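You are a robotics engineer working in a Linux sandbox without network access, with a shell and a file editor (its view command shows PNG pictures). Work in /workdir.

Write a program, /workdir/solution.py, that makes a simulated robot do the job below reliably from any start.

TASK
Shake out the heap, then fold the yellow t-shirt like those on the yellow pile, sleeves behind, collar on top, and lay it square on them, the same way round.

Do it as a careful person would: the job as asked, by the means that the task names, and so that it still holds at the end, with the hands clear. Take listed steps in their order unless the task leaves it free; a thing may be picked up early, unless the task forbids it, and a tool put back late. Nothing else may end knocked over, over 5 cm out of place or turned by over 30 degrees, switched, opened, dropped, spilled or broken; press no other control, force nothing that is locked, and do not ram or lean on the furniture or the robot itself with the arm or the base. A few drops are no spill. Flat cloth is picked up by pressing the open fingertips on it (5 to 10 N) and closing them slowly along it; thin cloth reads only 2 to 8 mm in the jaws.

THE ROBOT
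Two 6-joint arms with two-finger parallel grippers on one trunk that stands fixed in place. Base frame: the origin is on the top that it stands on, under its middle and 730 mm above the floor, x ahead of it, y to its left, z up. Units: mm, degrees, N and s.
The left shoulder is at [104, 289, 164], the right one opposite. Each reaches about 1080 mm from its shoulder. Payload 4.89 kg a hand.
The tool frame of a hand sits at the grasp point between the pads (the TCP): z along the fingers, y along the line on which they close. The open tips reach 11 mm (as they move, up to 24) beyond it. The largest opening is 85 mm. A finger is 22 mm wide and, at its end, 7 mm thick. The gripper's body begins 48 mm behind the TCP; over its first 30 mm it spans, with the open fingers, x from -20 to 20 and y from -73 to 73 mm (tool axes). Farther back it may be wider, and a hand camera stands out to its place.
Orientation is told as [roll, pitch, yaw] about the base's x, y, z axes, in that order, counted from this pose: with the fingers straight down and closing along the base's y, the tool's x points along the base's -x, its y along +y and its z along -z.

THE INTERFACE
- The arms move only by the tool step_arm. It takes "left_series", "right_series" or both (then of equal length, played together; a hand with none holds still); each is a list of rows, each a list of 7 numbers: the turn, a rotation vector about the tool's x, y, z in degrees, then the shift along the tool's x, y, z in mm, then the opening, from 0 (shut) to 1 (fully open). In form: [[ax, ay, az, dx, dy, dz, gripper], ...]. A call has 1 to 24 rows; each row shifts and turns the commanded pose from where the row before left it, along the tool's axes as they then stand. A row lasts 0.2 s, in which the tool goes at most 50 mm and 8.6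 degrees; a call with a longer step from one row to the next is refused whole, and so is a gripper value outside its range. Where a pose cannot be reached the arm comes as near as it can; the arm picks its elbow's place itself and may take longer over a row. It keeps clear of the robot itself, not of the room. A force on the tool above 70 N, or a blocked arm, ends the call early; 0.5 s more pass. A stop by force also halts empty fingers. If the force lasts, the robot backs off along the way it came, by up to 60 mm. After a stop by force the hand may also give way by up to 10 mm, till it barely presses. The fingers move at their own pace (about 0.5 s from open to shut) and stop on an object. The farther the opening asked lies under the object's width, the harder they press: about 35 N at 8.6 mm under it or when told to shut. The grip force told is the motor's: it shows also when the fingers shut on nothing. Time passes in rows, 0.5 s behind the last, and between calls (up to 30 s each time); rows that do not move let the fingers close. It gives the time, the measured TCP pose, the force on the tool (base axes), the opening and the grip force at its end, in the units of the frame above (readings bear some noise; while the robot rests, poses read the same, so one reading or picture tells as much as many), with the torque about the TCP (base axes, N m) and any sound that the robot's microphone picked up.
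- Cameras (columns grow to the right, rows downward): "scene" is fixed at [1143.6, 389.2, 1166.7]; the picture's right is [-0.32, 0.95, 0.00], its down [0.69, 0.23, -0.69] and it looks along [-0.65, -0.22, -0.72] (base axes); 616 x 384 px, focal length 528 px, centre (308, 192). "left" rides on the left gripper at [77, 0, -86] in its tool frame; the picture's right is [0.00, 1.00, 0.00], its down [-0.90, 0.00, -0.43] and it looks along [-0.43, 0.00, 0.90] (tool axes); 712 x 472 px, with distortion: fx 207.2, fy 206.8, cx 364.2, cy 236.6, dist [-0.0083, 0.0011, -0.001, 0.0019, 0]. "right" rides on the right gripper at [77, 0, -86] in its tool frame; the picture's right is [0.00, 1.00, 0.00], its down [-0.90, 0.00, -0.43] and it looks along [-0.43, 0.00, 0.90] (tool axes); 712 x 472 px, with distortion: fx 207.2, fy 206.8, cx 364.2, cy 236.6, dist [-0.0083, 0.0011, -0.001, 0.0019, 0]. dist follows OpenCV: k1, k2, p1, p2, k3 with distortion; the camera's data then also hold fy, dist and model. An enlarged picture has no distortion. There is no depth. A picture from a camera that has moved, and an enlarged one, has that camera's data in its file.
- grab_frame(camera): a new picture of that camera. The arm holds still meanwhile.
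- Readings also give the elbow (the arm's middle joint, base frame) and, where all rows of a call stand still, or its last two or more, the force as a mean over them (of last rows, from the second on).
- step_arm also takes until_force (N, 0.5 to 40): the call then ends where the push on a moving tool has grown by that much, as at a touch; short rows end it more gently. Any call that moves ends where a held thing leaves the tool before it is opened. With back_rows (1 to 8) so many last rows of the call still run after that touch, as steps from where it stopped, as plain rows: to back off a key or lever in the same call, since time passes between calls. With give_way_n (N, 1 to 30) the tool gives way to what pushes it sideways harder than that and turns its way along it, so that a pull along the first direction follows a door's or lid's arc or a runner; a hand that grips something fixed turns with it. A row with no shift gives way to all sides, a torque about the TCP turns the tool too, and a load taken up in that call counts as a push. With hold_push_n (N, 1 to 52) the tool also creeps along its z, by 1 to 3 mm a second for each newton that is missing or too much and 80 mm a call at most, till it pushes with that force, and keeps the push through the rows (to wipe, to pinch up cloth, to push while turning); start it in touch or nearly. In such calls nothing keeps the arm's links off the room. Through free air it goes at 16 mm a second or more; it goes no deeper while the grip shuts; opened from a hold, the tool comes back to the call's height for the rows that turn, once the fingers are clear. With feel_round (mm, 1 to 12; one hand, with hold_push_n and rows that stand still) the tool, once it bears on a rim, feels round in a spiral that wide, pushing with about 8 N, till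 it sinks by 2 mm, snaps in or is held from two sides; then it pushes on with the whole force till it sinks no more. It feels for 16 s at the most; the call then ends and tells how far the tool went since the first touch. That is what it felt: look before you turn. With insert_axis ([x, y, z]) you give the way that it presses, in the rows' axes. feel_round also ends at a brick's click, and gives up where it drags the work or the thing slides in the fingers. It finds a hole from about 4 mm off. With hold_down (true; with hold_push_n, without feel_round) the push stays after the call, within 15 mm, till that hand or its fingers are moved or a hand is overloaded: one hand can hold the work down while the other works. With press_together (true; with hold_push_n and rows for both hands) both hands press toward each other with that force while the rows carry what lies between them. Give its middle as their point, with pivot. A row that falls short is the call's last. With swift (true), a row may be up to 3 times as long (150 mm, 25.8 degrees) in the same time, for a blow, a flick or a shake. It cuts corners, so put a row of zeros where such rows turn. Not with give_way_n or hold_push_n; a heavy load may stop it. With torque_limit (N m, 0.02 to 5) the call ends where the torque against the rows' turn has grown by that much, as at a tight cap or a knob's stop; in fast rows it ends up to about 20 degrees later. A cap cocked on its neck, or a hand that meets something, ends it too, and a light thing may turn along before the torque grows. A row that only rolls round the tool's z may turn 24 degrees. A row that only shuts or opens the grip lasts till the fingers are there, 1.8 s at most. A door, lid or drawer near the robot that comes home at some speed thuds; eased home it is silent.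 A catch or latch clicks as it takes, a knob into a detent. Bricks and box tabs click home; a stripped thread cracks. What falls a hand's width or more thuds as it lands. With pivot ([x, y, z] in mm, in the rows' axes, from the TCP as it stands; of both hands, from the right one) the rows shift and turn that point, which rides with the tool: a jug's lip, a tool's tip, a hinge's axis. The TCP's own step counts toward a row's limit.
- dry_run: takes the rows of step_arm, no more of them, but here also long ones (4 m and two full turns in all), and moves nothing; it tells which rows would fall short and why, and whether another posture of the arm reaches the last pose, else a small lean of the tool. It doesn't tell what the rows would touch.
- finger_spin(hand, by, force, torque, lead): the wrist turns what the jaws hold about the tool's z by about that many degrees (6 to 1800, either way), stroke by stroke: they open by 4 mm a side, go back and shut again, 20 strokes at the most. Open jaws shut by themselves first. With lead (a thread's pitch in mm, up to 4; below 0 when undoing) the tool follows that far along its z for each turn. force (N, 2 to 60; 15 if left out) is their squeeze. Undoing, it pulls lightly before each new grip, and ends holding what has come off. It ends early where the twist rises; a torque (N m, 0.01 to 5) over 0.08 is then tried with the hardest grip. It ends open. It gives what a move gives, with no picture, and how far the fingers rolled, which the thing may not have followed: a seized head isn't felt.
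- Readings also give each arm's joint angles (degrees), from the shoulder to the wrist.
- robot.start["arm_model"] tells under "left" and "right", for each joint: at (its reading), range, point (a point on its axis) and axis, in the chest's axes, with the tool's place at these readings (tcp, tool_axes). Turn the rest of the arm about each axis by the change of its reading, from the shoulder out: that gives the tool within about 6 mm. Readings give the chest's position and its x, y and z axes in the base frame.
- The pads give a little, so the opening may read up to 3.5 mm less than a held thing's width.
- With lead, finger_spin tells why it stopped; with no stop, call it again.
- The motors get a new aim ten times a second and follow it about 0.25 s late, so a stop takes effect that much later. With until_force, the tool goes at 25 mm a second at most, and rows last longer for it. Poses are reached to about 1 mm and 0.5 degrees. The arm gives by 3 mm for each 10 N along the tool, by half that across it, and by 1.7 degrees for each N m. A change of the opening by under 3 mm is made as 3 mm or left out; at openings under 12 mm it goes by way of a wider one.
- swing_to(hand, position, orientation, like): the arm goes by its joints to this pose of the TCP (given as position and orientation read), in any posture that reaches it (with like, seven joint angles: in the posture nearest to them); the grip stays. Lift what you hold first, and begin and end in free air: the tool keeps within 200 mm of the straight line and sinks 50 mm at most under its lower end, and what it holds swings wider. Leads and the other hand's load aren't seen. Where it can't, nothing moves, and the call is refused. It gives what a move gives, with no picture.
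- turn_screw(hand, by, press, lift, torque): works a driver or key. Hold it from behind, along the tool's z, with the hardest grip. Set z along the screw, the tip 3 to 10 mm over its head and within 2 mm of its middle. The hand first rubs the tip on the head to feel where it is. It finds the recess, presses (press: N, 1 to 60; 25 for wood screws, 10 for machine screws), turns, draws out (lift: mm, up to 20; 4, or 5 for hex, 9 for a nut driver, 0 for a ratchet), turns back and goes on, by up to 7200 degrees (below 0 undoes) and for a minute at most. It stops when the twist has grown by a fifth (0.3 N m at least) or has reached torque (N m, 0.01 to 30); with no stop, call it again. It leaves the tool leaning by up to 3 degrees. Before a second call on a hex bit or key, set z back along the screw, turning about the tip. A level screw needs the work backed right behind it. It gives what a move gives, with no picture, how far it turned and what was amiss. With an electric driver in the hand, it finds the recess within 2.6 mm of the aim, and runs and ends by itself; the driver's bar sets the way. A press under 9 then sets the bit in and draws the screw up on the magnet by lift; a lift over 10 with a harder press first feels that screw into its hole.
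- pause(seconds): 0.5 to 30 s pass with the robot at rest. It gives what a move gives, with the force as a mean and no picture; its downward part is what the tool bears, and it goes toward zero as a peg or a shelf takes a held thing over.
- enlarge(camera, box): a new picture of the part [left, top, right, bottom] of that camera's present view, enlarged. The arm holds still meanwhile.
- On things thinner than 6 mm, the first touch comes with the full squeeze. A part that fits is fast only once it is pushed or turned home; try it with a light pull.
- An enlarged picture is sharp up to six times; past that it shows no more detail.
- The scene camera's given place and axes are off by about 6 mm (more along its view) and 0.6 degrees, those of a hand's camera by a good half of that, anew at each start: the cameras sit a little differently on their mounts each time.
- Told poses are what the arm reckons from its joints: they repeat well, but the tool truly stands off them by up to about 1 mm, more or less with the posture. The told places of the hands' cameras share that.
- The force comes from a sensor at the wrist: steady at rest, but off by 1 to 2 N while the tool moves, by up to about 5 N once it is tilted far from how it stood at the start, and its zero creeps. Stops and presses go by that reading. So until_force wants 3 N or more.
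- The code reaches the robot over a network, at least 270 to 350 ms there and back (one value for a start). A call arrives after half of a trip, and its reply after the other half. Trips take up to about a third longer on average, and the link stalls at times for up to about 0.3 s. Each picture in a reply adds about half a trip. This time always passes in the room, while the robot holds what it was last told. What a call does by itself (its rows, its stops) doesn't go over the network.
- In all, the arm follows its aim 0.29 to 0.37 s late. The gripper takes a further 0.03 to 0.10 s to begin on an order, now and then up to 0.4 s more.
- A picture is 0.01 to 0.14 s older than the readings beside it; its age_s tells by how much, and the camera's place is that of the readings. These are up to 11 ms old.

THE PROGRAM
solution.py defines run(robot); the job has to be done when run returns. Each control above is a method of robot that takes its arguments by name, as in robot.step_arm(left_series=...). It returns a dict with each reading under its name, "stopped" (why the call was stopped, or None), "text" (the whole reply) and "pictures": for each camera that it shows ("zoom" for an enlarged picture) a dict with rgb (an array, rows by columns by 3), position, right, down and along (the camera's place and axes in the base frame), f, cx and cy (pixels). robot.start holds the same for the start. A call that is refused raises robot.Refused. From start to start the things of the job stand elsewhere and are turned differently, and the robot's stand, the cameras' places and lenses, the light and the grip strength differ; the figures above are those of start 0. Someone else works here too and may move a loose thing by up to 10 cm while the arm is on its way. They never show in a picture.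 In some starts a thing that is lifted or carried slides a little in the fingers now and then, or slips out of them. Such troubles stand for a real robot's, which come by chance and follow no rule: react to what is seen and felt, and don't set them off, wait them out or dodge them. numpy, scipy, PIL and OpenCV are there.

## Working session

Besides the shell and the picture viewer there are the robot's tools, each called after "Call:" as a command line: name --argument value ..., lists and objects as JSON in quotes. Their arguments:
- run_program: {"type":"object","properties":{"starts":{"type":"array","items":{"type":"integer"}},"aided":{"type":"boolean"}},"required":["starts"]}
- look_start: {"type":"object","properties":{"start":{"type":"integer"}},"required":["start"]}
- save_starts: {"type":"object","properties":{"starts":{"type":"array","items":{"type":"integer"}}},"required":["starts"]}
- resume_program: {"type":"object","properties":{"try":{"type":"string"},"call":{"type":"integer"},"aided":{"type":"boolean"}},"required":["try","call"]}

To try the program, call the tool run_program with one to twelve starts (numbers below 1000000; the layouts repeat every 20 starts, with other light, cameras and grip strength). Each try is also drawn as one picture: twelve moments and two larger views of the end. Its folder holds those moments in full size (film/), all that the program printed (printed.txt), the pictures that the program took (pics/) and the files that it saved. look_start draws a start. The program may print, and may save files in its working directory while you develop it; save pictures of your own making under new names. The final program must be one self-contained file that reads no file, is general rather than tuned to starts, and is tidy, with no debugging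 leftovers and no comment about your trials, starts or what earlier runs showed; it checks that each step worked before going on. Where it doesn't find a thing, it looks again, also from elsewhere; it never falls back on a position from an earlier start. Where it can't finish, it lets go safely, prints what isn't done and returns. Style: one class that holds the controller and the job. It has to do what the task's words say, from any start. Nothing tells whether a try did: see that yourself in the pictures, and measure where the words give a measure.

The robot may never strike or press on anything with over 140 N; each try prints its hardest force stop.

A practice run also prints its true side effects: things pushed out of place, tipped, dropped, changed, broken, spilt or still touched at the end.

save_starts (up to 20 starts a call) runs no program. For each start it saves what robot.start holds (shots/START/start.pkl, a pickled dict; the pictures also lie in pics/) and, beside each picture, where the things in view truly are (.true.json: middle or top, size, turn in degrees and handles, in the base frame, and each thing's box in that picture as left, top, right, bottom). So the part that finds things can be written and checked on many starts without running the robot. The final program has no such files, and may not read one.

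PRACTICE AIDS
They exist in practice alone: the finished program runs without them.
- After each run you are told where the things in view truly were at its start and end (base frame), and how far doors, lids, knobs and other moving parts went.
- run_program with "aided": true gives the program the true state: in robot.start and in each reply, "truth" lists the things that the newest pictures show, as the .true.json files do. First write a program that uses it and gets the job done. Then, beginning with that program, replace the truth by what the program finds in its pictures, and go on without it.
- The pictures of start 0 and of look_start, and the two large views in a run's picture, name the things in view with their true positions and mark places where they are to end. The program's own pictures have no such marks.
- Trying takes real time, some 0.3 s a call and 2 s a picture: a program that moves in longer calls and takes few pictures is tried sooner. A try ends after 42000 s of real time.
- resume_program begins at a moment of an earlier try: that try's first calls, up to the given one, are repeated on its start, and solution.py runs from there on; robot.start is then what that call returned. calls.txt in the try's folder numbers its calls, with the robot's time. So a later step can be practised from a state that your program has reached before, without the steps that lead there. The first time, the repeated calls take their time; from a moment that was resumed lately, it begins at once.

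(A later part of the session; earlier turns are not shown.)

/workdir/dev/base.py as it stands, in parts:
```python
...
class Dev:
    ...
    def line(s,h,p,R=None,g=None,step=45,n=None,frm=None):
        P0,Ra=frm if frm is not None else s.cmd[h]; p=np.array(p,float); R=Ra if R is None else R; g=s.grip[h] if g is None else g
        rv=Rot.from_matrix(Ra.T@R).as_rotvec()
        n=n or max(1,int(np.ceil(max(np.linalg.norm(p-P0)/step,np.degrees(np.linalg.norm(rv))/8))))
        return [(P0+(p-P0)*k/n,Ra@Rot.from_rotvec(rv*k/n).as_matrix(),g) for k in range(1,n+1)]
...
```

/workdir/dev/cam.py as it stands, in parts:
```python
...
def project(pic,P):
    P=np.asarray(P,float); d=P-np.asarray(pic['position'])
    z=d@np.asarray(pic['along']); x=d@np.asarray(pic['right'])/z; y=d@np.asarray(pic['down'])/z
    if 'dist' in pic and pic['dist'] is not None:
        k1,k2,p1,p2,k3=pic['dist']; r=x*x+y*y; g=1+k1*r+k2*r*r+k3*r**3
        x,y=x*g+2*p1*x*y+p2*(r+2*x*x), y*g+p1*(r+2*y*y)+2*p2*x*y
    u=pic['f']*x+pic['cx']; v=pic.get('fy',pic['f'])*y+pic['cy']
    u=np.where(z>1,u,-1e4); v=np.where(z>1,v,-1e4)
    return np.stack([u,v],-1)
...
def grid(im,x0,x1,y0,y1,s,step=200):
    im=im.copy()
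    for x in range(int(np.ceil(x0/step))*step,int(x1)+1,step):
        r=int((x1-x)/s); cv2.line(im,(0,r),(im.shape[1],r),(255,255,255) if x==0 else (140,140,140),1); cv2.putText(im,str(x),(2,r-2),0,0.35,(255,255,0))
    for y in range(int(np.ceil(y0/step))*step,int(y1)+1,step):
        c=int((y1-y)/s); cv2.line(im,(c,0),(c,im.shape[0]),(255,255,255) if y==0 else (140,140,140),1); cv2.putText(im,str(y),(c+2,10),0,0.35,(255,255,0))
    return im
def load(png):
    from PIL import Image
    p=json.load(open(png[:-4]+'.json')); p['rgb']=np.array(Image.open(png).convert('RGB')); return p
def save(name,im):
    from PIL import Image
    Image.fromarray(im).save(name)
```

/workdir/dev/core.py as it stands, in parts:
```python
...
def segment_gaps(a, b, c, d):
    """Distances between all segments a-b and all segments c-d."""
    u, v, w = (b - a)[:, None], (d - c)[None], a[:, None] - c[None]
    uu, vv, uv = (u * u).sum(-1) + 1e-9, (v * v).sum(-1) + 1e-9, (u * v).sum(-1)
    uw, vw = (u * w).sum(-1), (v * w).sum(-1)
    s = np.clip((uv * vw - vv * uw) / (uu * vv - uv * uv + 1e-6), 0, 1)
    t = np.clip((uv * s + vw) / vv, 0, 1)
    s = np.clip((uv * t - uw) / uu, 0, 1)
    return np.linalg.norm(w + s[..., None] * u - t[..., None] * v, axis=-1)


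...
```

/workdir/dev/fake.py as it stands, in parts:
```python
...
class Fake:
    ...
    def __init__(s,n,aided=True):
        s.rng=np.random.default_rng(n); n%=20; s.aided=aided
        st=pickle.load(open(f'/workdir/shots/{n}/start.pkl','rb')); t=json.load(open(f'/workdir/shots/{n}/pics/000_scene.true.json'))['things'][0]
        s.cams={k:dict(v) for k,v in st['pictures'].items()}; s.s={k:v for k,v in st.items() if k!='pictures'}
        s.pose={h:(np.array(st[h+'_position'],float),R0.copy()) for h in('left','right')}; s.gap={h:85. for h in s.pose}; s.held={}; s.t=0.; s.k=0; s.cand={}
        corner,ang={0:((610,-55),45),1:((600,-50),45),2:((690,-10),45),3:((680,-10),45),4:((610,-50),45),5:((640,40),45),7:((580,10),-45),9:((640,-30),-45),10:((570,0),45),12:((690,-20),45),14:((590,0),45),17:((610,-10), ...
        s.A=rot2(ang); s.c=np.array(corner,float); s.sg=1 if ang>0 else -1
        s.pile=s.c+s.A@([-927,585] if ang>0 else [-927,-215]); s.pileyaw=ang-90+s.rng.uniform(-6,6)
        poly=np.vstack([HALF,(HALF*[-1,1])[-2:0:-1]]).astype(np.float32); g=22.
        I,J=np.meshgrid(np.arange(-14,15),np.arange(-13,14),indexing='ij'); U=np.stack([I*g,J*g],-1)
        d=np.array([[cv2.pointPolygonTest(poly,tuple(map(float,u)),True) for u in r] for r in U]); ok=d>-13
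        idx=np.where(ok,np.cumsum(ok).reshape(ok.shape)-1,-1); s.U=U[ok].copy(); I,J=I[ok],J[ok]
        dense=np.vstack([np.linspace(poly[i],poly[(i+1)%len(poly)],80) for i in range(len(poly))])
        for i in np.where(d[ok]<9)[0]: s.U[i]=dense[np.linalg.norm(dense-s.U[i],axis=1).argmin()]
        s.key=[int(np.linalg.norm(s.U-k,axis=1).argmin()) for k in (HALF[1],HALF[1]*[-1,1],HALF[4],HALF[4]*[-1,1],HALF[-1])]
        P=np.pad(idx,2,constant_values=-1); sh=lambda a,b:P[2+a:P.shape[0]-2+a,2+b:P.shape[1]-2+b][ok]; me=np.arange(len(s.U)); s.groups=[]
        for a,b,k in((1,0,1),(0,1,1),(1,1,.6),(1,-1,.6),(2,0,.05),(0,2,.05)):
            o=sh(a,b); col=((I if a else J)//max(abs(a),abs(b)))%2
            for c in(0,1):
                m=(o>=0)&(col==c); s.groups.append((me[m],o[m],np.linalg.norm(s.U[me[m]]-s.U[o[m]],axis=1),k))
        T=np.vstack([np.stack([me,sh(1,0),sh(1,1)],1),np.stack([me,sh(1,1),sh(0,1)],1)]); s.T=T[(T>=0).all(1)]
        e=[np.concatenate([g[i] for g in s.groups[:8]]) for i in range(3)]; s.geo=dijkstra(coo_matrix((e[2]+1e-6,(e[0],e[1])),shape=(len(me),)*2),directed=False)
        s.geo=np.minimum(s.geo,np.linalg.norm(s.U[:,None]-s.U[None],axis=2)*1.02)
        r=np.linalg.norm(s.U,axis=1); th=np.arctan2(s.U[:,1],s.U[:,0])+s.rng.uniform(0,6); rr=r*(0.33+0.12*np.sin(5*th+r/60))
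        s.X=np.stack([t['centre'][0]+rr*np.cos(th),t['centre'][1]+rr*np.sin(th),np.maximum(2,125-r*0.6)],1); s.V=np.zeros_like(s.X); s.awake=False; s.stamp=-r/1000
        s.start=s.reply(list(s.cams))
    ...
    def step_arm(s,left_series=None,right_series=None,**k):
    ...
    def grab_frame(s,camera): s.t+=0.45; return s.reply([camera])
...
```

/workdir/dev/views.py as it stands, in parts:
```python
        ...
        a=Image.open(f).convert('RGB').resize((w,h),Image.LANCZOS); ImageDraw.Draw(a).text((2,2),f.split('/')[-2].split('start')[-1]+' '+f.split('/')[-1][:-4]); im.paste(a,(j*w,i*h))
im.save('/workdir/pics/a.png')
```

```bash
mkdir -p /workdir/dev/src; cd /workdir/dev/src
cat > 1_head.py <<'E'
"""Shakes out a yellow t-shirt, folds it like those on the pile and lays it on them.

A hand's pose is seven numbers: the point where its shut fingertips meet (x, y, z), its yaw,
the lean of its fingers (towards x and y, in degrees) and the gap of its jaws.
"""
import itertools

import cv2
import numpy as np
from scipy.spatial.transform import Rotation as Rot

HANDS = ("left", "right")
SIDE = {"left": 1.0, "right": -1.0}
OTHER = {"left": "right", "right": "left"}
UP = np.array([0.0, 0.0, 1.0])
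TOOL_DOWN = np.diag([-1.0, 1.0, -1.0])
FULL_GAP = 85.0
TIP = 24.0
PINCH_GAP = 50.0

# The shirt lying flat: across from its middle line, and along from its middle towards the collar.
HALF_LENGTH = 245.0
HALF_WIDTH = 170.0
RIGHT_HALF = np.array([(53, 0), (146, -48), (260, -126), (208, -213), (HALF_WIDTH, -205), (HALF_WIDTH, -2 * HALF_LENGTH)]) + (0, HALF_LENGTH)
SHIRT = np.vstack([[(0, HALF_LENGTH - 10)], RIGHT_HALF, RIGHT_HALF[::-1] * (-1, 1)])
PRINT_AT = np.array([0.0, HALF_LENGTH - 157.0])

# Plan views of the table share one grid.
CELL = 4.0
EXTENT = 900.0
GRID = np.stack(np.meshgrid(*[np.arange(-EXTENT, EXTENT, CELL)] * 2, indexing="ij"), -1)


class Setback(Exception):
    """A step did not work."""


def unit(v):
    v = np.asarray(v, float)
    return v / max(np.linalg.norm(v), 1e-9)


def heading(deg):
    return np.array([np.cos(np.radians(deg)), np.sin(np.radians(deg))])


def bearing(v):
    return float(np.degrees(np.arctan2(v[1], v[0])))


def wrap(deg):
    return (deg + 180.0) % 360.0 - 180.0


def across(v):
    return np.array([-v[1], v[0]])


def at(xy, z):
    return np.array([xy[0], xy[1], z], float)


def placed(points, origin, turn):
    """Points of a pattern whose second axis is laid along the bearing `turn`."""
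    points, along = np.asarray(points, float), heading(turn)
    return origin - points[..., :1] * across(along) + points[..., 1:] * along


def attitude(yaw, lean):
    tilt = Rot.from_rotvec([lean[1], -lean[0], 0.0], degrees=True)
    return (tilt * Rot.from_euler("z", yaw, degrees=True)).as_matrix() @ TOOL_DOWN


def tool_frame(pose):
    axes = attitude(pose[3], pose[4:6])
    return pose[:3] - TIP * axes[:, 2], axes


def shifted(pose, by=(0.0, 0.0), up=0.0, gap=None):
    return np.array([*(pose[:3] + at(by, up)), *pose[3:6], pose[6] if gap is None else gap])


def segment_gaps(a, b, c, d):
    """Distances between all segments a-b and all segments c-d."""
    u, v, w = (b - a)[:, None], (d - c)[None], a[:, None] - c[None]
    uu, vv, uv = (u * u).sum(-1) + 1e-9, (v * v).sum(-1) + 1e-9, (u * v).sum(-1)
    uw, vw = (u * w).sum(-1), (v * w).sum(-1)
    s = np.clip((uv * vw - vv * uw) / (uu * vv - uv * uv + 1e-6), 0, 1)
    t = np.clip((uv * s + vw) / vv, 0, 1)
    s = np.clip((uv * t - uw) / uu, 0, 1)
    return np.linalg.norm(w + s[..., None] * u - t[..., None] * v, axis=-1)


def creased(polygon, point, normal):
    """The two layers of a polygon whose part beyond a line is folded over that line."""
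    layers = []
    for sign in (-1.0, 1.0):
        depth, kept = sign * (polygon - point) @ normal, []
        for p, q, a, b in zip(polygon, np.roll(polygon, -1, 0), depth, np.roll(depth, -1)):
            if a >= 0:
                kept.append(p)
            if a * b < 0:
                kept.append(p + (q - p) * a / (a - b))
        kept = np.array(kept)
        layers.append(kept - 2 * np.maximum((kept - point) @ normal, 0)[:, None] * normal)
    return layers


def stamp(polygons, corner=(-EXTENT, -EXTENT), shape=GRID.shape[:2]):
    """Polygons drawn into a grid that begins at `corner`."""
    image = np.zeros(shape, np.uint8)
    for polygon in polygons:
        cv2.fillPoly(image, [np.round((polygon - corner)[:, ::-1] * 16 / CELL).astype(np.int32)], 1, shift=4)
    return image


def cell_of(xy):
    return np.clip(np.round((np.asarray(xy) + EXTENT) / CELL).astype(int), 0, len(GRID) - 1)


def patches(mask):
    """The connected parts of a mask, largest first, without specks."""
    mask = cv2.morphologyEx(mask.astype(np.uint8), cv2.MORPH_OPEN, np.ones((3, 3), np.uint8))
    _, labels, stats, _ = cv2.connectedComponentsWithStats(mask)
    return [labels == 1 + k for k in np.argsort(-stats[1:, 4]) if stats[1 + k, 4] * CELL ** 2 > 2500]


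def filled(mask):
    contours, _ = cv2.findContours(mask.astype(np.uint8), cv2.RETR_EXTERNAL, cv2.CHAIN_APPROX_SIMPLE)
    return cv2.drawContours(np.zeros(mask.shape, np.uint8), contours, -1, 1, -1) > 0


E
cat > 2_motion.py <<'E'
class ShirtFolder:
    def __init__(self, robot):
        self.robot = robot
        self.now = robot.start
        self.base = {h: np.array(robot.start["arm_model"][h]["point"][0][:2], float) for h in HANDS}
        self.pose = {h: self.read_pose(h, self.now[h + "_finger_gap"] if self.now[h + "_finger_gap"] > 20 else 0.0) for h in HANDS}
        self.table = None
        self.pile = None

    # ---- the arms' geometry

    def read_pose(self, hand, gap):
        axes = Rot.from_euler("xyz", self.now[hand + "_orientation"], degrees=True).as_matrix() @ TOOL_DOWN
        lean = unit(axes[:2, 2]) * np.degrees(np.arccos(np.clip(-axes[2, 2], -1, 1)))
        yaw = bearing((attitude(0.0, lean) @ TOOL_DOWN).T @ axes @ TOOL_DOWN[:, 0])
        return self.stance(hand, np.array(self.now[hand + "_position"]) + TIP * axes[:, 2], yaw, min(gap, FULL_GAP), lean)

    def stance(self, hand, tip, yaw, gap=0.0, lean=None):
        """A pose, by default leaning so that the wrist keeps off the arm's foot and the mast, and within reach."""
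        out = tip[:2] - self.base[hand]
        radius = np.linalg.norm(out)
        if lean is None:
            lean = unit(out) * (np.interp(np.hypot(radius, tip[2] + 100), [730, 900], [0, 50]) - np.interp(radius, [200, 330], [32, 0]))
            lean = lean - unit(tip[:2]) * np.interp(np.linalg.norm(tip[:2]), [110, 190], [25, 0])
        middle = -SIDE[hand] * (wrap(-SIDE[hand] * bearing(out) - 60.0) + 60.0 - np.degrees(np.arcsin(134.0 / max(radius, 270.0))))
        return np.array([*tip, middle + wrap(yaw - middle), *lean, gap], float)

    def arm(self, hand, pose):
        """Joint angles, spare reach and link capsules (ends, ends, radii) of an arm at a pose."""
        flip = np.array([1.0, -SIDE[hand], 1.0])
        tcp, axes = tool_frame(pose)
        tcp, x, y, z = tcp * flip, axes[:, 0] * flip, axes[:, 1] * flip, axes[:, 2] * flip
        foot = at(self.base[hand], 164.0) * flip
        wrist = tcp - 242.0 * z
        radius = np.linalg.norm((wrist - foot)[:2])
        q1 = wrap(bearing(wrist - foot) - np.degrees(np.arcsin(min(1.0, 134.0 / radius))))
        e = at(heading(q1), 0.0)
        n = at(across(e), 0.0)
        axis = unit(np.cross(z, n))
        knuckle = wrist - 100.0 * axis
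        out, rise = (knuckle - foot) @ e, knuckle[2] - foot[2]
        span = np.hypot(out, rise)
        q3 = np.arccos(np.clip((span ** 2 - 425.0 ** 2 - 392.0 ** 2) / (2 * 425.0 * 392.0), -1, 1))
        q2 = np.arctan2(out, rise) - np.arctan2(392.0 * np.sin(q3), 425.0 + 392.0 * np.cos(q3))
        q4 = (np.degrees(q2 + q3 - np.arctan2(axis @ e, axis[2])) + 166.0) % 360.0 - 76.0
        q5 = np.degrees(np.arccos(np.clip(-z @ n, -1, 1)))
        q6, about = -np.degrees(np.arctan2(np.cross(axis, x) @ z, -axis @ x)), q1 + SIDE[hand] * pose[3]
        q = np.array([q1, np.degrees(q2), np.degrees(q3), q4, q5, about + wrap(q6 - about)])
        elbow = foot + 425.0 * (np.sin(q2) * e + np.cos(q2) * UP)
        links = [
            (foot - 164.0 * UP, foot + 10.0 * UP, 75.0),
            (foot, foot + 150.0 * n, 62.0),
            (foot + 138.0 * n, elbow + 138.0 * n, 55.0),
            (elbow + 150.0 * n, elbow, 62.0),
            (elbow + 7.0 * n, knuckle - 127.0 * n, 45.0),
            (knuckle - 140.0 * n, knuckle, 45.0),
            (knuckle - 15.0 * axis, wrist, 45.0),
            (wrist - 15.0 * z, tcp - 110.0 * z, 45.0),
            (tcp - 65.0 * z - 50.0 * y, tcp - 65.0 * z + 50.0 * y, 25.0),
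            (tcp - 100.0 * z + 75.0 * x, tcp - 150.0 * z + 90.0 * x, 24.0),
            (tcp - 50.0 * z, tcp, 20.0),
        ]
        ends = [np.array([link[i] for link in links]) * flip for i in (0, 1)]
        return q, min(815.0 - span, radius - 140.0), (*ends, np.array([link[2] for link in links]))

    def margins(self, poses):
        """How far (mm) these poses keep from the reach, the joints' ends, the mast, the table and the arms."""
        low, high = np.array([-170, -95, 2, -66, 15, -175]), np.array([170, 112, 164, 273, 165, 175])
        mast = (np.array([[0, 0, 0], [0, 0, 0], [-85, 10, 95.0]]), np.array([[0, 0, 1300], [0, 0, 70], [55, 10, 95.0]]), np.array([22, 50, 36.0]))

        def gaps(a, b):
            return segment_gaps(a[0], a[1], b[0], b[1]) - a[2][:, None] - b[2][None]

        found, bodies = {}, []
        for hand, pose in poses.items():
            q, spare, body = self.arm(hand, pose)
            own = gaps(body, body)
            found[hand + " reach"] = spare + 15.0
            found[hand + " joints"] = 10.0 + 3.0 * min((q - low).min(), (high - q).min())
            found[hand + " mast"] = gaps(body, mast).min()
            found[hand + " arm"] = min(own[5:, :3].min() - 25.0, own[7:, 3:5].min() + 10.0)
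            found[hand + " table"] = (np.minimum(body[0], body[1])[:, 2] - body[2])[2:10].min() + 10.0
            bodies.append(body)
        if len(bodies) == 2:
            found["both arms"] = gaps(*bodies).min()
        return found

    def leeway(self, poses):
        return min(self.margins(poses).values())

    def steps(self, paths, far, turn):
        """The poses along paths that are played together, in steps of at most `far` mm and `turn` degrees."""
        here = dict(self.pose)
        for i in range(max(map(len, paths.values()))):
            goal = {h: path[min(i, len(path) - 1)] for h, path in paths.items()}
            change = [goal[h] - here[h] for h in paths]
            spin = [np.hypot(d[3], np.linalg.norm(d[4:6])) + 0.3 * min(abs(d[3]), np.linalg.norm(d[4:6])) for d in change]
            count = int(max(max((np.linalg.norm(d[:3]) + 0.42 * np.linalg.norm(d[4:6])) / far, s / turn) for d, s in zip(change, spin))) + 1
            for k in range(1, count + 1):
                yield {**here, **{h: shifted(here[h] + d * k / count, gap=goal[h][6]) for h, d in zip(paths, change)}}
            here.update(goal)

    def path_leeway(self, paths):
        return min(self.leeway(poses) for poses in self.steps(paths, 70.0, 25.0))

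    # ---- motion

    def holds(self, hand):
        return self.pose[hand][6] == 0 and self.now[hand + "_finger_gap"] > 0.8

    def play(self, paths, pace=48.0, **options):
        """Runs the hands along their paths at `pace` mm a row; tells whether they got to the end."""
        turn = 8.2 if pace < 50 else 24.0
        if pace > 50:
            options["swift"] = True
        steps = list(self.steps(paths, pace, turn))
        for first in range(0, len(steps), 24):
            rows = {h + "_series": [] for h in paths}
            for poses in steps[first:first + 24]:
                for h in paths:
                    (p, axes), (q, new) = tool_frame(self.pose[h]), tool_frame(poses[h])
                    spin = Rot.from_matrix(axes.T @ new).as_rotvec(degrees=True)
                    rows[h + "_series"].append([float(v) for v in (*spin, *(axes.T @ (q - p)), poses[h][6] / FULL_GAP)])
                    self.pose[h] = poses[h]
            self.now = self.robot.step_arm(**rows, **options)
            told = {h: self.read_pose(h, self.pose[h][6]) for h in paths}
            arrived = not self.now["stopped"] and all(np.linalg.norm((told[h] - self.pose[h])[:3]) < 12 for h in paths)
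            if not arrived or "hold_push_n" in options:
                self.pose.update(told)
            if self.now["stopped"] or not (arrived or "hold_push_n" in options):
                return False
        return True

    def move(self, paths, pace=140.0):
        """Like play, for paths that have to be clear and to be run to their end with all that is held."""
        if self.path_leeway(paths) < -5:
            raise Setback("a way is not clear")
        holding = [h for h in paths if self.holds(h) and all(pose[6] == 0 for pose in paths[h])]
        arrived = self.play(paths, pace)
        if not all(map(self.holds, holding)):
            raise Setback("the cloth slipped out of the fingers")
        if not arrived:
            raise Setback("a hand did not arrive")

    def carried(self, hand, tips, turn=0.0):
        """A path through these fingertip points with shut jaws."""
        path = [self.stance(hand, np.asarray(tip, float), 0.0) for tip in tips]
        for i, pose in enumerate(path):
            pose[3] = self.pose[hand][3] + turn * (i + 1) / len(path)
        return path

    def rest_pose(self, hand):
        return self.stance(hand, np.array([400.0, SIDE[hand] * 400.0, 300.0]), -SIDE[hand] * 20.0, FULL_GAP)

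    def look_pose(self, hand, xy, height=540.0, yaw=None):
        """A pose that puts the hand's camera over a point, with the fingers well out of the view."""
        yaw = -SIDE[hand] * 10.0 if yaw is None else yaw
        lean = -8.0 * heading(yaw)
        return self.stance(hand, at(xy, height) + attitude(yaw, lean) @ (-77.0, 0.0, 86.0 + TIP), yaw, FULL_GAP, lean)

    def pinch_poses(self, hand, spot, outward, height):
        """Both ways round of standing open over an edge, the inner fingertip on `spot`."""
        poses = []
        for yaw in (bearing(outward) - 90.0, bearing(outward) + 90.0):
            options = [self.stance(hand, at(spot + outward * PINCH_GAP / 2, height + abs(lean) / 6.0), yaw, PINCH_GAP, lean * heading(yaw)) for lean in (0, -12, 12, -22, 22, -32, 32)]
            poses.append(max(options, key=lambda pose: min(self.leeway({hand: pose}), 14.0)))
        return poses

    def pinch(self, edges, then=None, height=5.0):
        """Pinches up edges of cloth, given for each hand as (spot of the inner fingertip, outward direction).

        The wrists are turned so that they can go on to the fingertip points and turns in `then`.
        """
        best = None
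        for choice in itertools.product(*[self.pinch_poses(h, *edge, height) for h, edge in edges.items()]):
            poses = dict(zip(edges, choice))
            room = self.path_leeway({h: [shifted(pose, up=110), pose] for h, pose in poses.items()})
            for later in then or []:
                ahead = {h: self.stance(h, tip, 0.0) for h, (tip, _) in later.items()}
                for h, (_, turn) in later.items():
                    ahead[h][3] = poses.get(h, self.pose[h])[3] + turn
                room = min(room, self.leeway(ahead))
            score = min(room, 16.0) - 0.02 * sum(abs(pose[3] - self.pose[h][3]) for h, pose in poses.items())
            if best is None or score > best[0]:
                best = (score, poses)
        poses = best[1]
        self.move({h: [shifted(pose, up=up) for up in (110, 50, 18, 4, 0)] for h, pose in poses.items()})
        gaps = [PINCH_GAP] * 4 + list(np.arange(PINCH_GAP - 11, 5, -11)) + [0.0]
        paths = {}
        for h, (_, outward) in edges.items():
            paths[h] = [shifted(poses[h], outward * (gap - PINCH_GAP) / 2, gap=gap) for gap in gaps]
        self.play(paths, hold_push_n=7.0)
        return all(map(self.holds, edges))

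    def let_go(self, onward):
        """Opens the jaws and rises, brushing each cloth's end over in the given direction."""
        moves = ((8, 0, 20), (16, 1, 36), (24, 3, PINCH_GAP), (45, 8, PINCH_GAP), (55, 45, PINCH_GAP), (55, 110, PINCH_GAP))
        return {h: [shifted(self.pose[h], np.asarray(d) * by, up + 1.5 * i, gap) for i, (by, up, gap) in enumerate(moves, 1)] for h, d in onward.items()}

E
cat > 3_sight.py <<'E'
    # ---- pictures

    def picture(self, camera):
        self.now = self.robot.grab_frame(camera=camera)
        return self.now["pictures"][camera]

    @staticmethod
    def plan_view(picture, height):
        """Hue, saturation and brightness of a hand's picture on the level `height`; black where the hand hides it."""
        rays = np.dstack([GRID, np.full(GRID.shape[:2], height)]).astype(np.float32) - np.float32(picture["position"])
        right, down, depth = (rays @ np.float32(picture[axis]) for axis in ("right", "down", "along"))
        x, y = right / np.maximum(depth, 1.0), down / np.maximum(depth, 1.0)
        hidden = (depth < 1.0) | (np.abs(x) > 2) | (np.abs(y) > 2) | ((y > 0.13) & (np.abs(x) < 0.36 + 1.45 * y))
        x, y = np.where(hidden, 0, x), np.where(hidden, 0, y)
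        k1, k2, p1, p2, k3 = (float(k) for k in picture["dist"])
        r = x * x + y * y
        gain = 1 + r * (k1 + r * (k2 + r * k3))
        u = picture["f"] * (x * gain + 2 * p1 * x * y + p2 * (r + 2 * x * x)) + picture["cx"]
        v = picture["fy"] * (y * gain + p1 * (r + 2 * y * y) + 2 * p2 * x * y) + picture["cy"]
        rgb = cv2.remap(np.asarray(picture["rgb"], np.float32) / 255.0, np.float32(np.where(hidden, -9, u)), np.float32(v), cv2.INTER_LINEAR)
        return cv2.cvtColor(rgb, cv2.COLOR_RGB2HSV)

    @staticmethod
    def colours(hsv):
        """Where a plan view shows yellow cloth, and where the table's top."""
        hue, saturation, value = cv2.split(hsv)
        yellow = (hue > 32.5) & (hue < 62) & (saturation > 0.47) & (value > 0.12)
        green = (hue > 55) & (hue < 160) & (saturation > 0.1) & (saturation <= 0.47) & (value > 0.1)
        return yellow, green

    def on_table(self, xy):
        """How far a point lies inside the table's edge."""
        return cv2.pointPolygonTest(self.table.astype(np.float32), (float(xy[0]), float(xy[1])), True)

    def look(self, hands, height=3.0):
        """The shirt in plan: 1 on it, -1 on the bare table, 0 where unseen; and the plan views."""
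        views = [self.plan_view(self.picture(h), height) for h in hands]
        votes = sum(yellow.astype(int) - green for yellow, green in map(self.colours, views))
        top = stamp([self.table]) > 0
        near = cv2.dilate(np.uint8(top), np.ones((31, 31), np.uint8)) > 0
        off_pile = np.linalg.norm(GRID - self.pile[0], axis=-1) > 200
        parts = [part for part in patches((votes > 0) & near & off_pile) if (part & top).sum() * CELL ** 2 > 4000]
        if not parts:
            raise Setback("the shirt is not in view")
        seen = np.where(top, -1.0, 0.0) * (votes < 0)
        seen[filled(parts[0]) & (votes >= 0)] = 1.0
        return seen.astype(np.float32), views

    def match(self, seen, shapes, turns, origin=None):
        """The shape (a list of polygons), place and turn that cover the seen cloth best, and the share that is amiss."""
        low = np.clip(cell_of(GRID[seen > 0].mean(0)) - 125, 0, len(GRID) - 250)
        window = np.s_[low[0]:low[0] + 250, low[1]:low[1] + 250]
        worth = np.where(seen == 0, np.float32(-0.05), seen)[window]

        def best_place(k, turn):
            polygons = [placed(polygon, np.zeros(2), turn) for polygon in shapes[k]]
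            corner = np.vstack(polygons).min(0)
            size = tuple((np.ptp(np.vstack(polygons), axis=0) / CELL + 2).astype(int))
            score = cv2.matchTemplate(worth, np.float32(stamp(polygons, corner, size)), cv2.TM_CCORR)
            places = GRID[window][:score.shape[0], :score.shape[1]] - corner
            if origin is not None:
                score = score - 0.04 * ((places - origin) ** 2).sum(-1)
            return score.max(), k, turn, places.reshape(-1, 2)[score.argmax()]

        _, k, turn, _ = max((best_place(k, turn) for k in range(len(shapes)) for turn in turns), key=lambda found: found[0])
        _, k, turn, place = max((best_place(k, turn + by) for by in np.arange(-4.5, 5, 1.5)), key=lambda found: found[0])
        cover = stamp([placed(polygon, place, turn) for polygon in shapes[k]]) > 0
        return k, place, turn, float(((seen > 0) & ~cover | (seen < 0) & cover).sum() / (seen > 0).sum())

    @staticmethod
    def local_shift(seen, polygons, point):
        """How far the outline round a point lies from that of the polygons, and the share that is amiss even so."""
        i, j = cell_of(point)
        window = np.s_[i - 18:i + 19, j - 18:j + 19]
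        model = np.float32((2.0 * stamp(polygons) - 1)[window] * (np.linalg.norm(GRID[window] - point, axis=-1) < 72))
        around = seen[i - 28:i + 29, j - 28:j + 29]
        wrong = (cv2.matchTemplate(np.abs(around), np.abs(model), cv2.TM_CCORR) - cv2.matchTemplate(around, model, cv2.TM_CCORR)) / 2
        shifts = GRID[:21, :21] - GRID[10, 10]
        k = (wrong + 0.015 * (shifts ** 2).sum(-1)).argmin()
        return shifts.reshape(-1, 2)[k], float(wrong.ravel()[k] / np.abs(model).sum())

    def print_mask(self, views, cloth):
        """Where the dark disc with its orange middle shows on the cloth."""
        found = np.zeros(cloth.shape, bool)
        for hsv in views:
            yellow, green = self.colours(hsv)
            if (yellow & cloth).any():
                hue, value = hsv[..., 0], hsv[..., 2] / np.median(hsv[..., 2][yellow & cloth])
                found |= cloth & ~green & (value > 0.05) & ((value < 0.6) | (hue < 28))
        return found

    @staticmethod
    def farthest_tip(seen, direction):
        """The cloth's outermost end in a direction, and the way that it points."""
        cloth = GRID[seen > 0]
        reach = cloth @ direction
        tip = cloth[np.argmax(reach)]
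        tip = cloth[(reach > reach.max() - 5) & (np.linalg.norm(cloth - tip, axis=1) < 40)].mean(0)
        return tip, unit(tip - cloth[np.linalg.norm(cloth - tip, axis=1) < 55].mean(0))

E
cat > 4_survey.py <<'E'
    # ---- the table and the pile

    def round_mast(self, hand, start, goal):
        """A path between the arm's foot and the mast, from a pose in front to one behind or back."""
        angles = [wrap(-SIDE[hand] * bearing(pose[:2] - self.base[hand]) - 90.0) + 90.0 for pose in (start, goal)]
        path = []
        for angle in sorted((70.0, 95.0, 120.0, 145.0), reverse=angles[0] > angles[1]):
            if min(angles) + 10 < angle < max(angles) - 10:
                share = (angle - angles[0]) / (angles[1] - angles[0])
                pose = start + (goal - start) * share
                pose[:2] = self.base[hand] + np.interp(angle, [70, 120, 145], [280, 275, 330]) * heading(-SIDE[hand] * angle)
                pose[4:6] = -15.0 * heading(-SIDE[hand] * angle)
                path.append(shifted(pose, gap=goal[6]))
        return path + [goal]

    def look_round(self):
        """Finds the table's top and the pile from in front of the mast and from behind it."""
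        front = {h: self.look_pose(h, (330.0, SIDE[h] * 230.0), 580.0, -SIDE[h] * 15.0) for h in HANDS}
        rear = {h: self.look_pose(h, (-170.0, SIDE[h] * 240.0), 600.0, -SIDE[h] * 130.0) for h in HANDS}
        self.move({h: [front[h]] for h in HANDS})
        pictures = [(h, self.picture(h)) for h in HANDS]
        self.move({h: self.round_mast(h, front[h], rear[h]) for h in HANDS})
        pictures += [(h, self.picture(h)) for h in HANDS]
        self.move({h: self.round_mast(h, rear[h], front[h]) for h in HANDS})
        self.read_survey([picture for _, picture in pictures])

    def read_survey(self, pictures):
        greens = patches(sum(self.colours(self.plan_view(picture, 0.0))[1].astype(int) for picture in pictures) > 0)
        if not greens:
            raise Setback("the table is not in view")
        self.table = cv2.convexHull(GRID[greens[0]].astype(np.float32))[:, 0].astype(float)
        piles = [pile for picture in pictures for pile in self.find_piles(picture, 50.0)]
        if not piles:
            raise Setback("the pile is not in view")
        self.pile = max(piles, key=lambda pile: pile[3])[:3]

    def find_piles(self, picture, height):
        """Middle, collar bearing, (width, length) and trustworthiness of each folded shirt that a picture shows."""
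        hsv = self.plan_view(picture, height)
        yellow, _ = self.colours(hsv)
        piles = []
        for part in map(filled, patches(yellow)):
            middle, size, angle = cv2.minAreaRect(GRID[part].astype(np.float32))
            middle, size = np.array(middle), np.array(size) + CELL
            square = part.sum() * CELL ** 2 / size.prod()
            discs = patches(self.print_mask([hsv], cv2.erode(np.uint8(part), np.ones((5, 5), np.uint8)) > 0))
            if discs and square > 0.85 and 170 < size.min() and size.max() < 330 and self.on_table(middle) > 80:
                off = middle - GRID[discs[0]].mean(0)
                k = max(range(4), key=lambda quarter: heading(angle + 90 * quarter) @ off)
                whole = (hsv[..., 2] > 0)[cv2.dilate(np.uint8(part), np.ones((5, 5), np.uint8)) > 0].all()
                slant = np.linalg.norm(middle - picture["position"][:2]) / picture["position"][2]
                piles.append((middle, wrap(angle + 90 * k), size if k % 2 else size[::-1], square + whole - 0.3 * slant))
        return piles

E
cat > /tmp/t_survey.py <<'E'
import sys,glob,pickle,time; sys.path.insert(0,'/workdir/dev')
from cam import load,save
exec(''.join(open(f).read() for f in sorted(glob.glob('/workdir/dev/src/[1-4]*.py'))))
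class R_: start=pickle.load(open('/workdir/shots/0/start.pkl','rb'))
for d in sorted(glob.glob('/workdir/runs/006_*'),key=lambda d:int(d.split('start')[1])):
    s=ShirtFolder(R_); P=[load(f) for f in sorted(glob.glob(d+'/pics/00[1-9]_*t.png'))]
    t=time.time(); s.read_survey(P); T=s.table
    print(d[-8:],'x+y',T.sum(1).max(),'x-y',(T[:,0]-T[:,1]).max(),'xmax',T[:,0].max(),round(time.time()-t,2),[[(np.round(p[0]).astype(int).tolist(),round(p[1]),p[2].round().astype(int).tolist(),round(p[3],2)) for p in s.find_piles(q,50.)] for q in P])
print(s.pose, s.arm('right',s.pose['right'])[0], s.arm('left',s.pose['left'])[0])
t=time.time(); [s.leeway(s.pose) for _ in range(100)]; print(time.time()-t)
E
python3 /tmp/t_survey.py
```

```text
Traceback (most recent call last):
  File "/tmp/t_survey.py", line 7, in <module>
    t=time.time(); s.read_survey(P); T=s.table
                   ~~~~~~~~~~~~~^^^
  File "<string>", line 465, in read_survey
Setback: the pile is not in view
```

```bash
cd /workdir; ls dev/src; cat > /tmp/t2.py <<'E'
exec(open('/tmp/t_survey.py').read().split('for d in')[0])
ims=[]
for d,f in(('006_start1','006_right'),('006_start7','007_left'),('006_start12','006_right')):
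    s=ShirtFolder(R_); p=load(f'/workdir/runs/{d}/pics/{f}.png'); hsv=s.plan_view(p,50.); y,g=s.colours(hsv)
    rgb=(cv2.cvtColor(hsv,cv2.COLOR_HSV2RGB)*255).astype(np.uint8); m=np.dstack([y*255,(y|g)*200,0*y]).astype(np.uint8)
    for part in map(filled,patches(y)):
        mid,size,a=cv2.minAreaRect(GRID[part].astype(np.float32)); pm=s.print_mask([hsv],part); m[pm]=(0,0,255)
        print(d,np.round(mid),np.round(size),round(part.sum()*16/(size[0]+4)/(size[1]+4),2),pm.sum()*16)
    ims.append(np.vstack([rgb,m]))
save('/workdir/pics/a.png',np.hstack(ims))
E
python3 /tmp/t2.py
```

```text
1_head.py
2_motion.py
3_sight.py
4_survey.py
006_start1 [338.  34.] [188. 276.] 0.68 4288
006_start1 [-414. -322.] [221. 192.] 0.83 2368
006_start1 [483. 688.] [97. 43.] 0.58 0
006_start7 [-196.  508.] [246. 219.] 0.79 6448
006_start7 [ 175. -155.] [171. 279.] 0.7 4336
006_start12 [348. 235.] [354. 186.] 0.61 3072
006_start12 [-318. -205.] [220.  83.] 0.84 96
```

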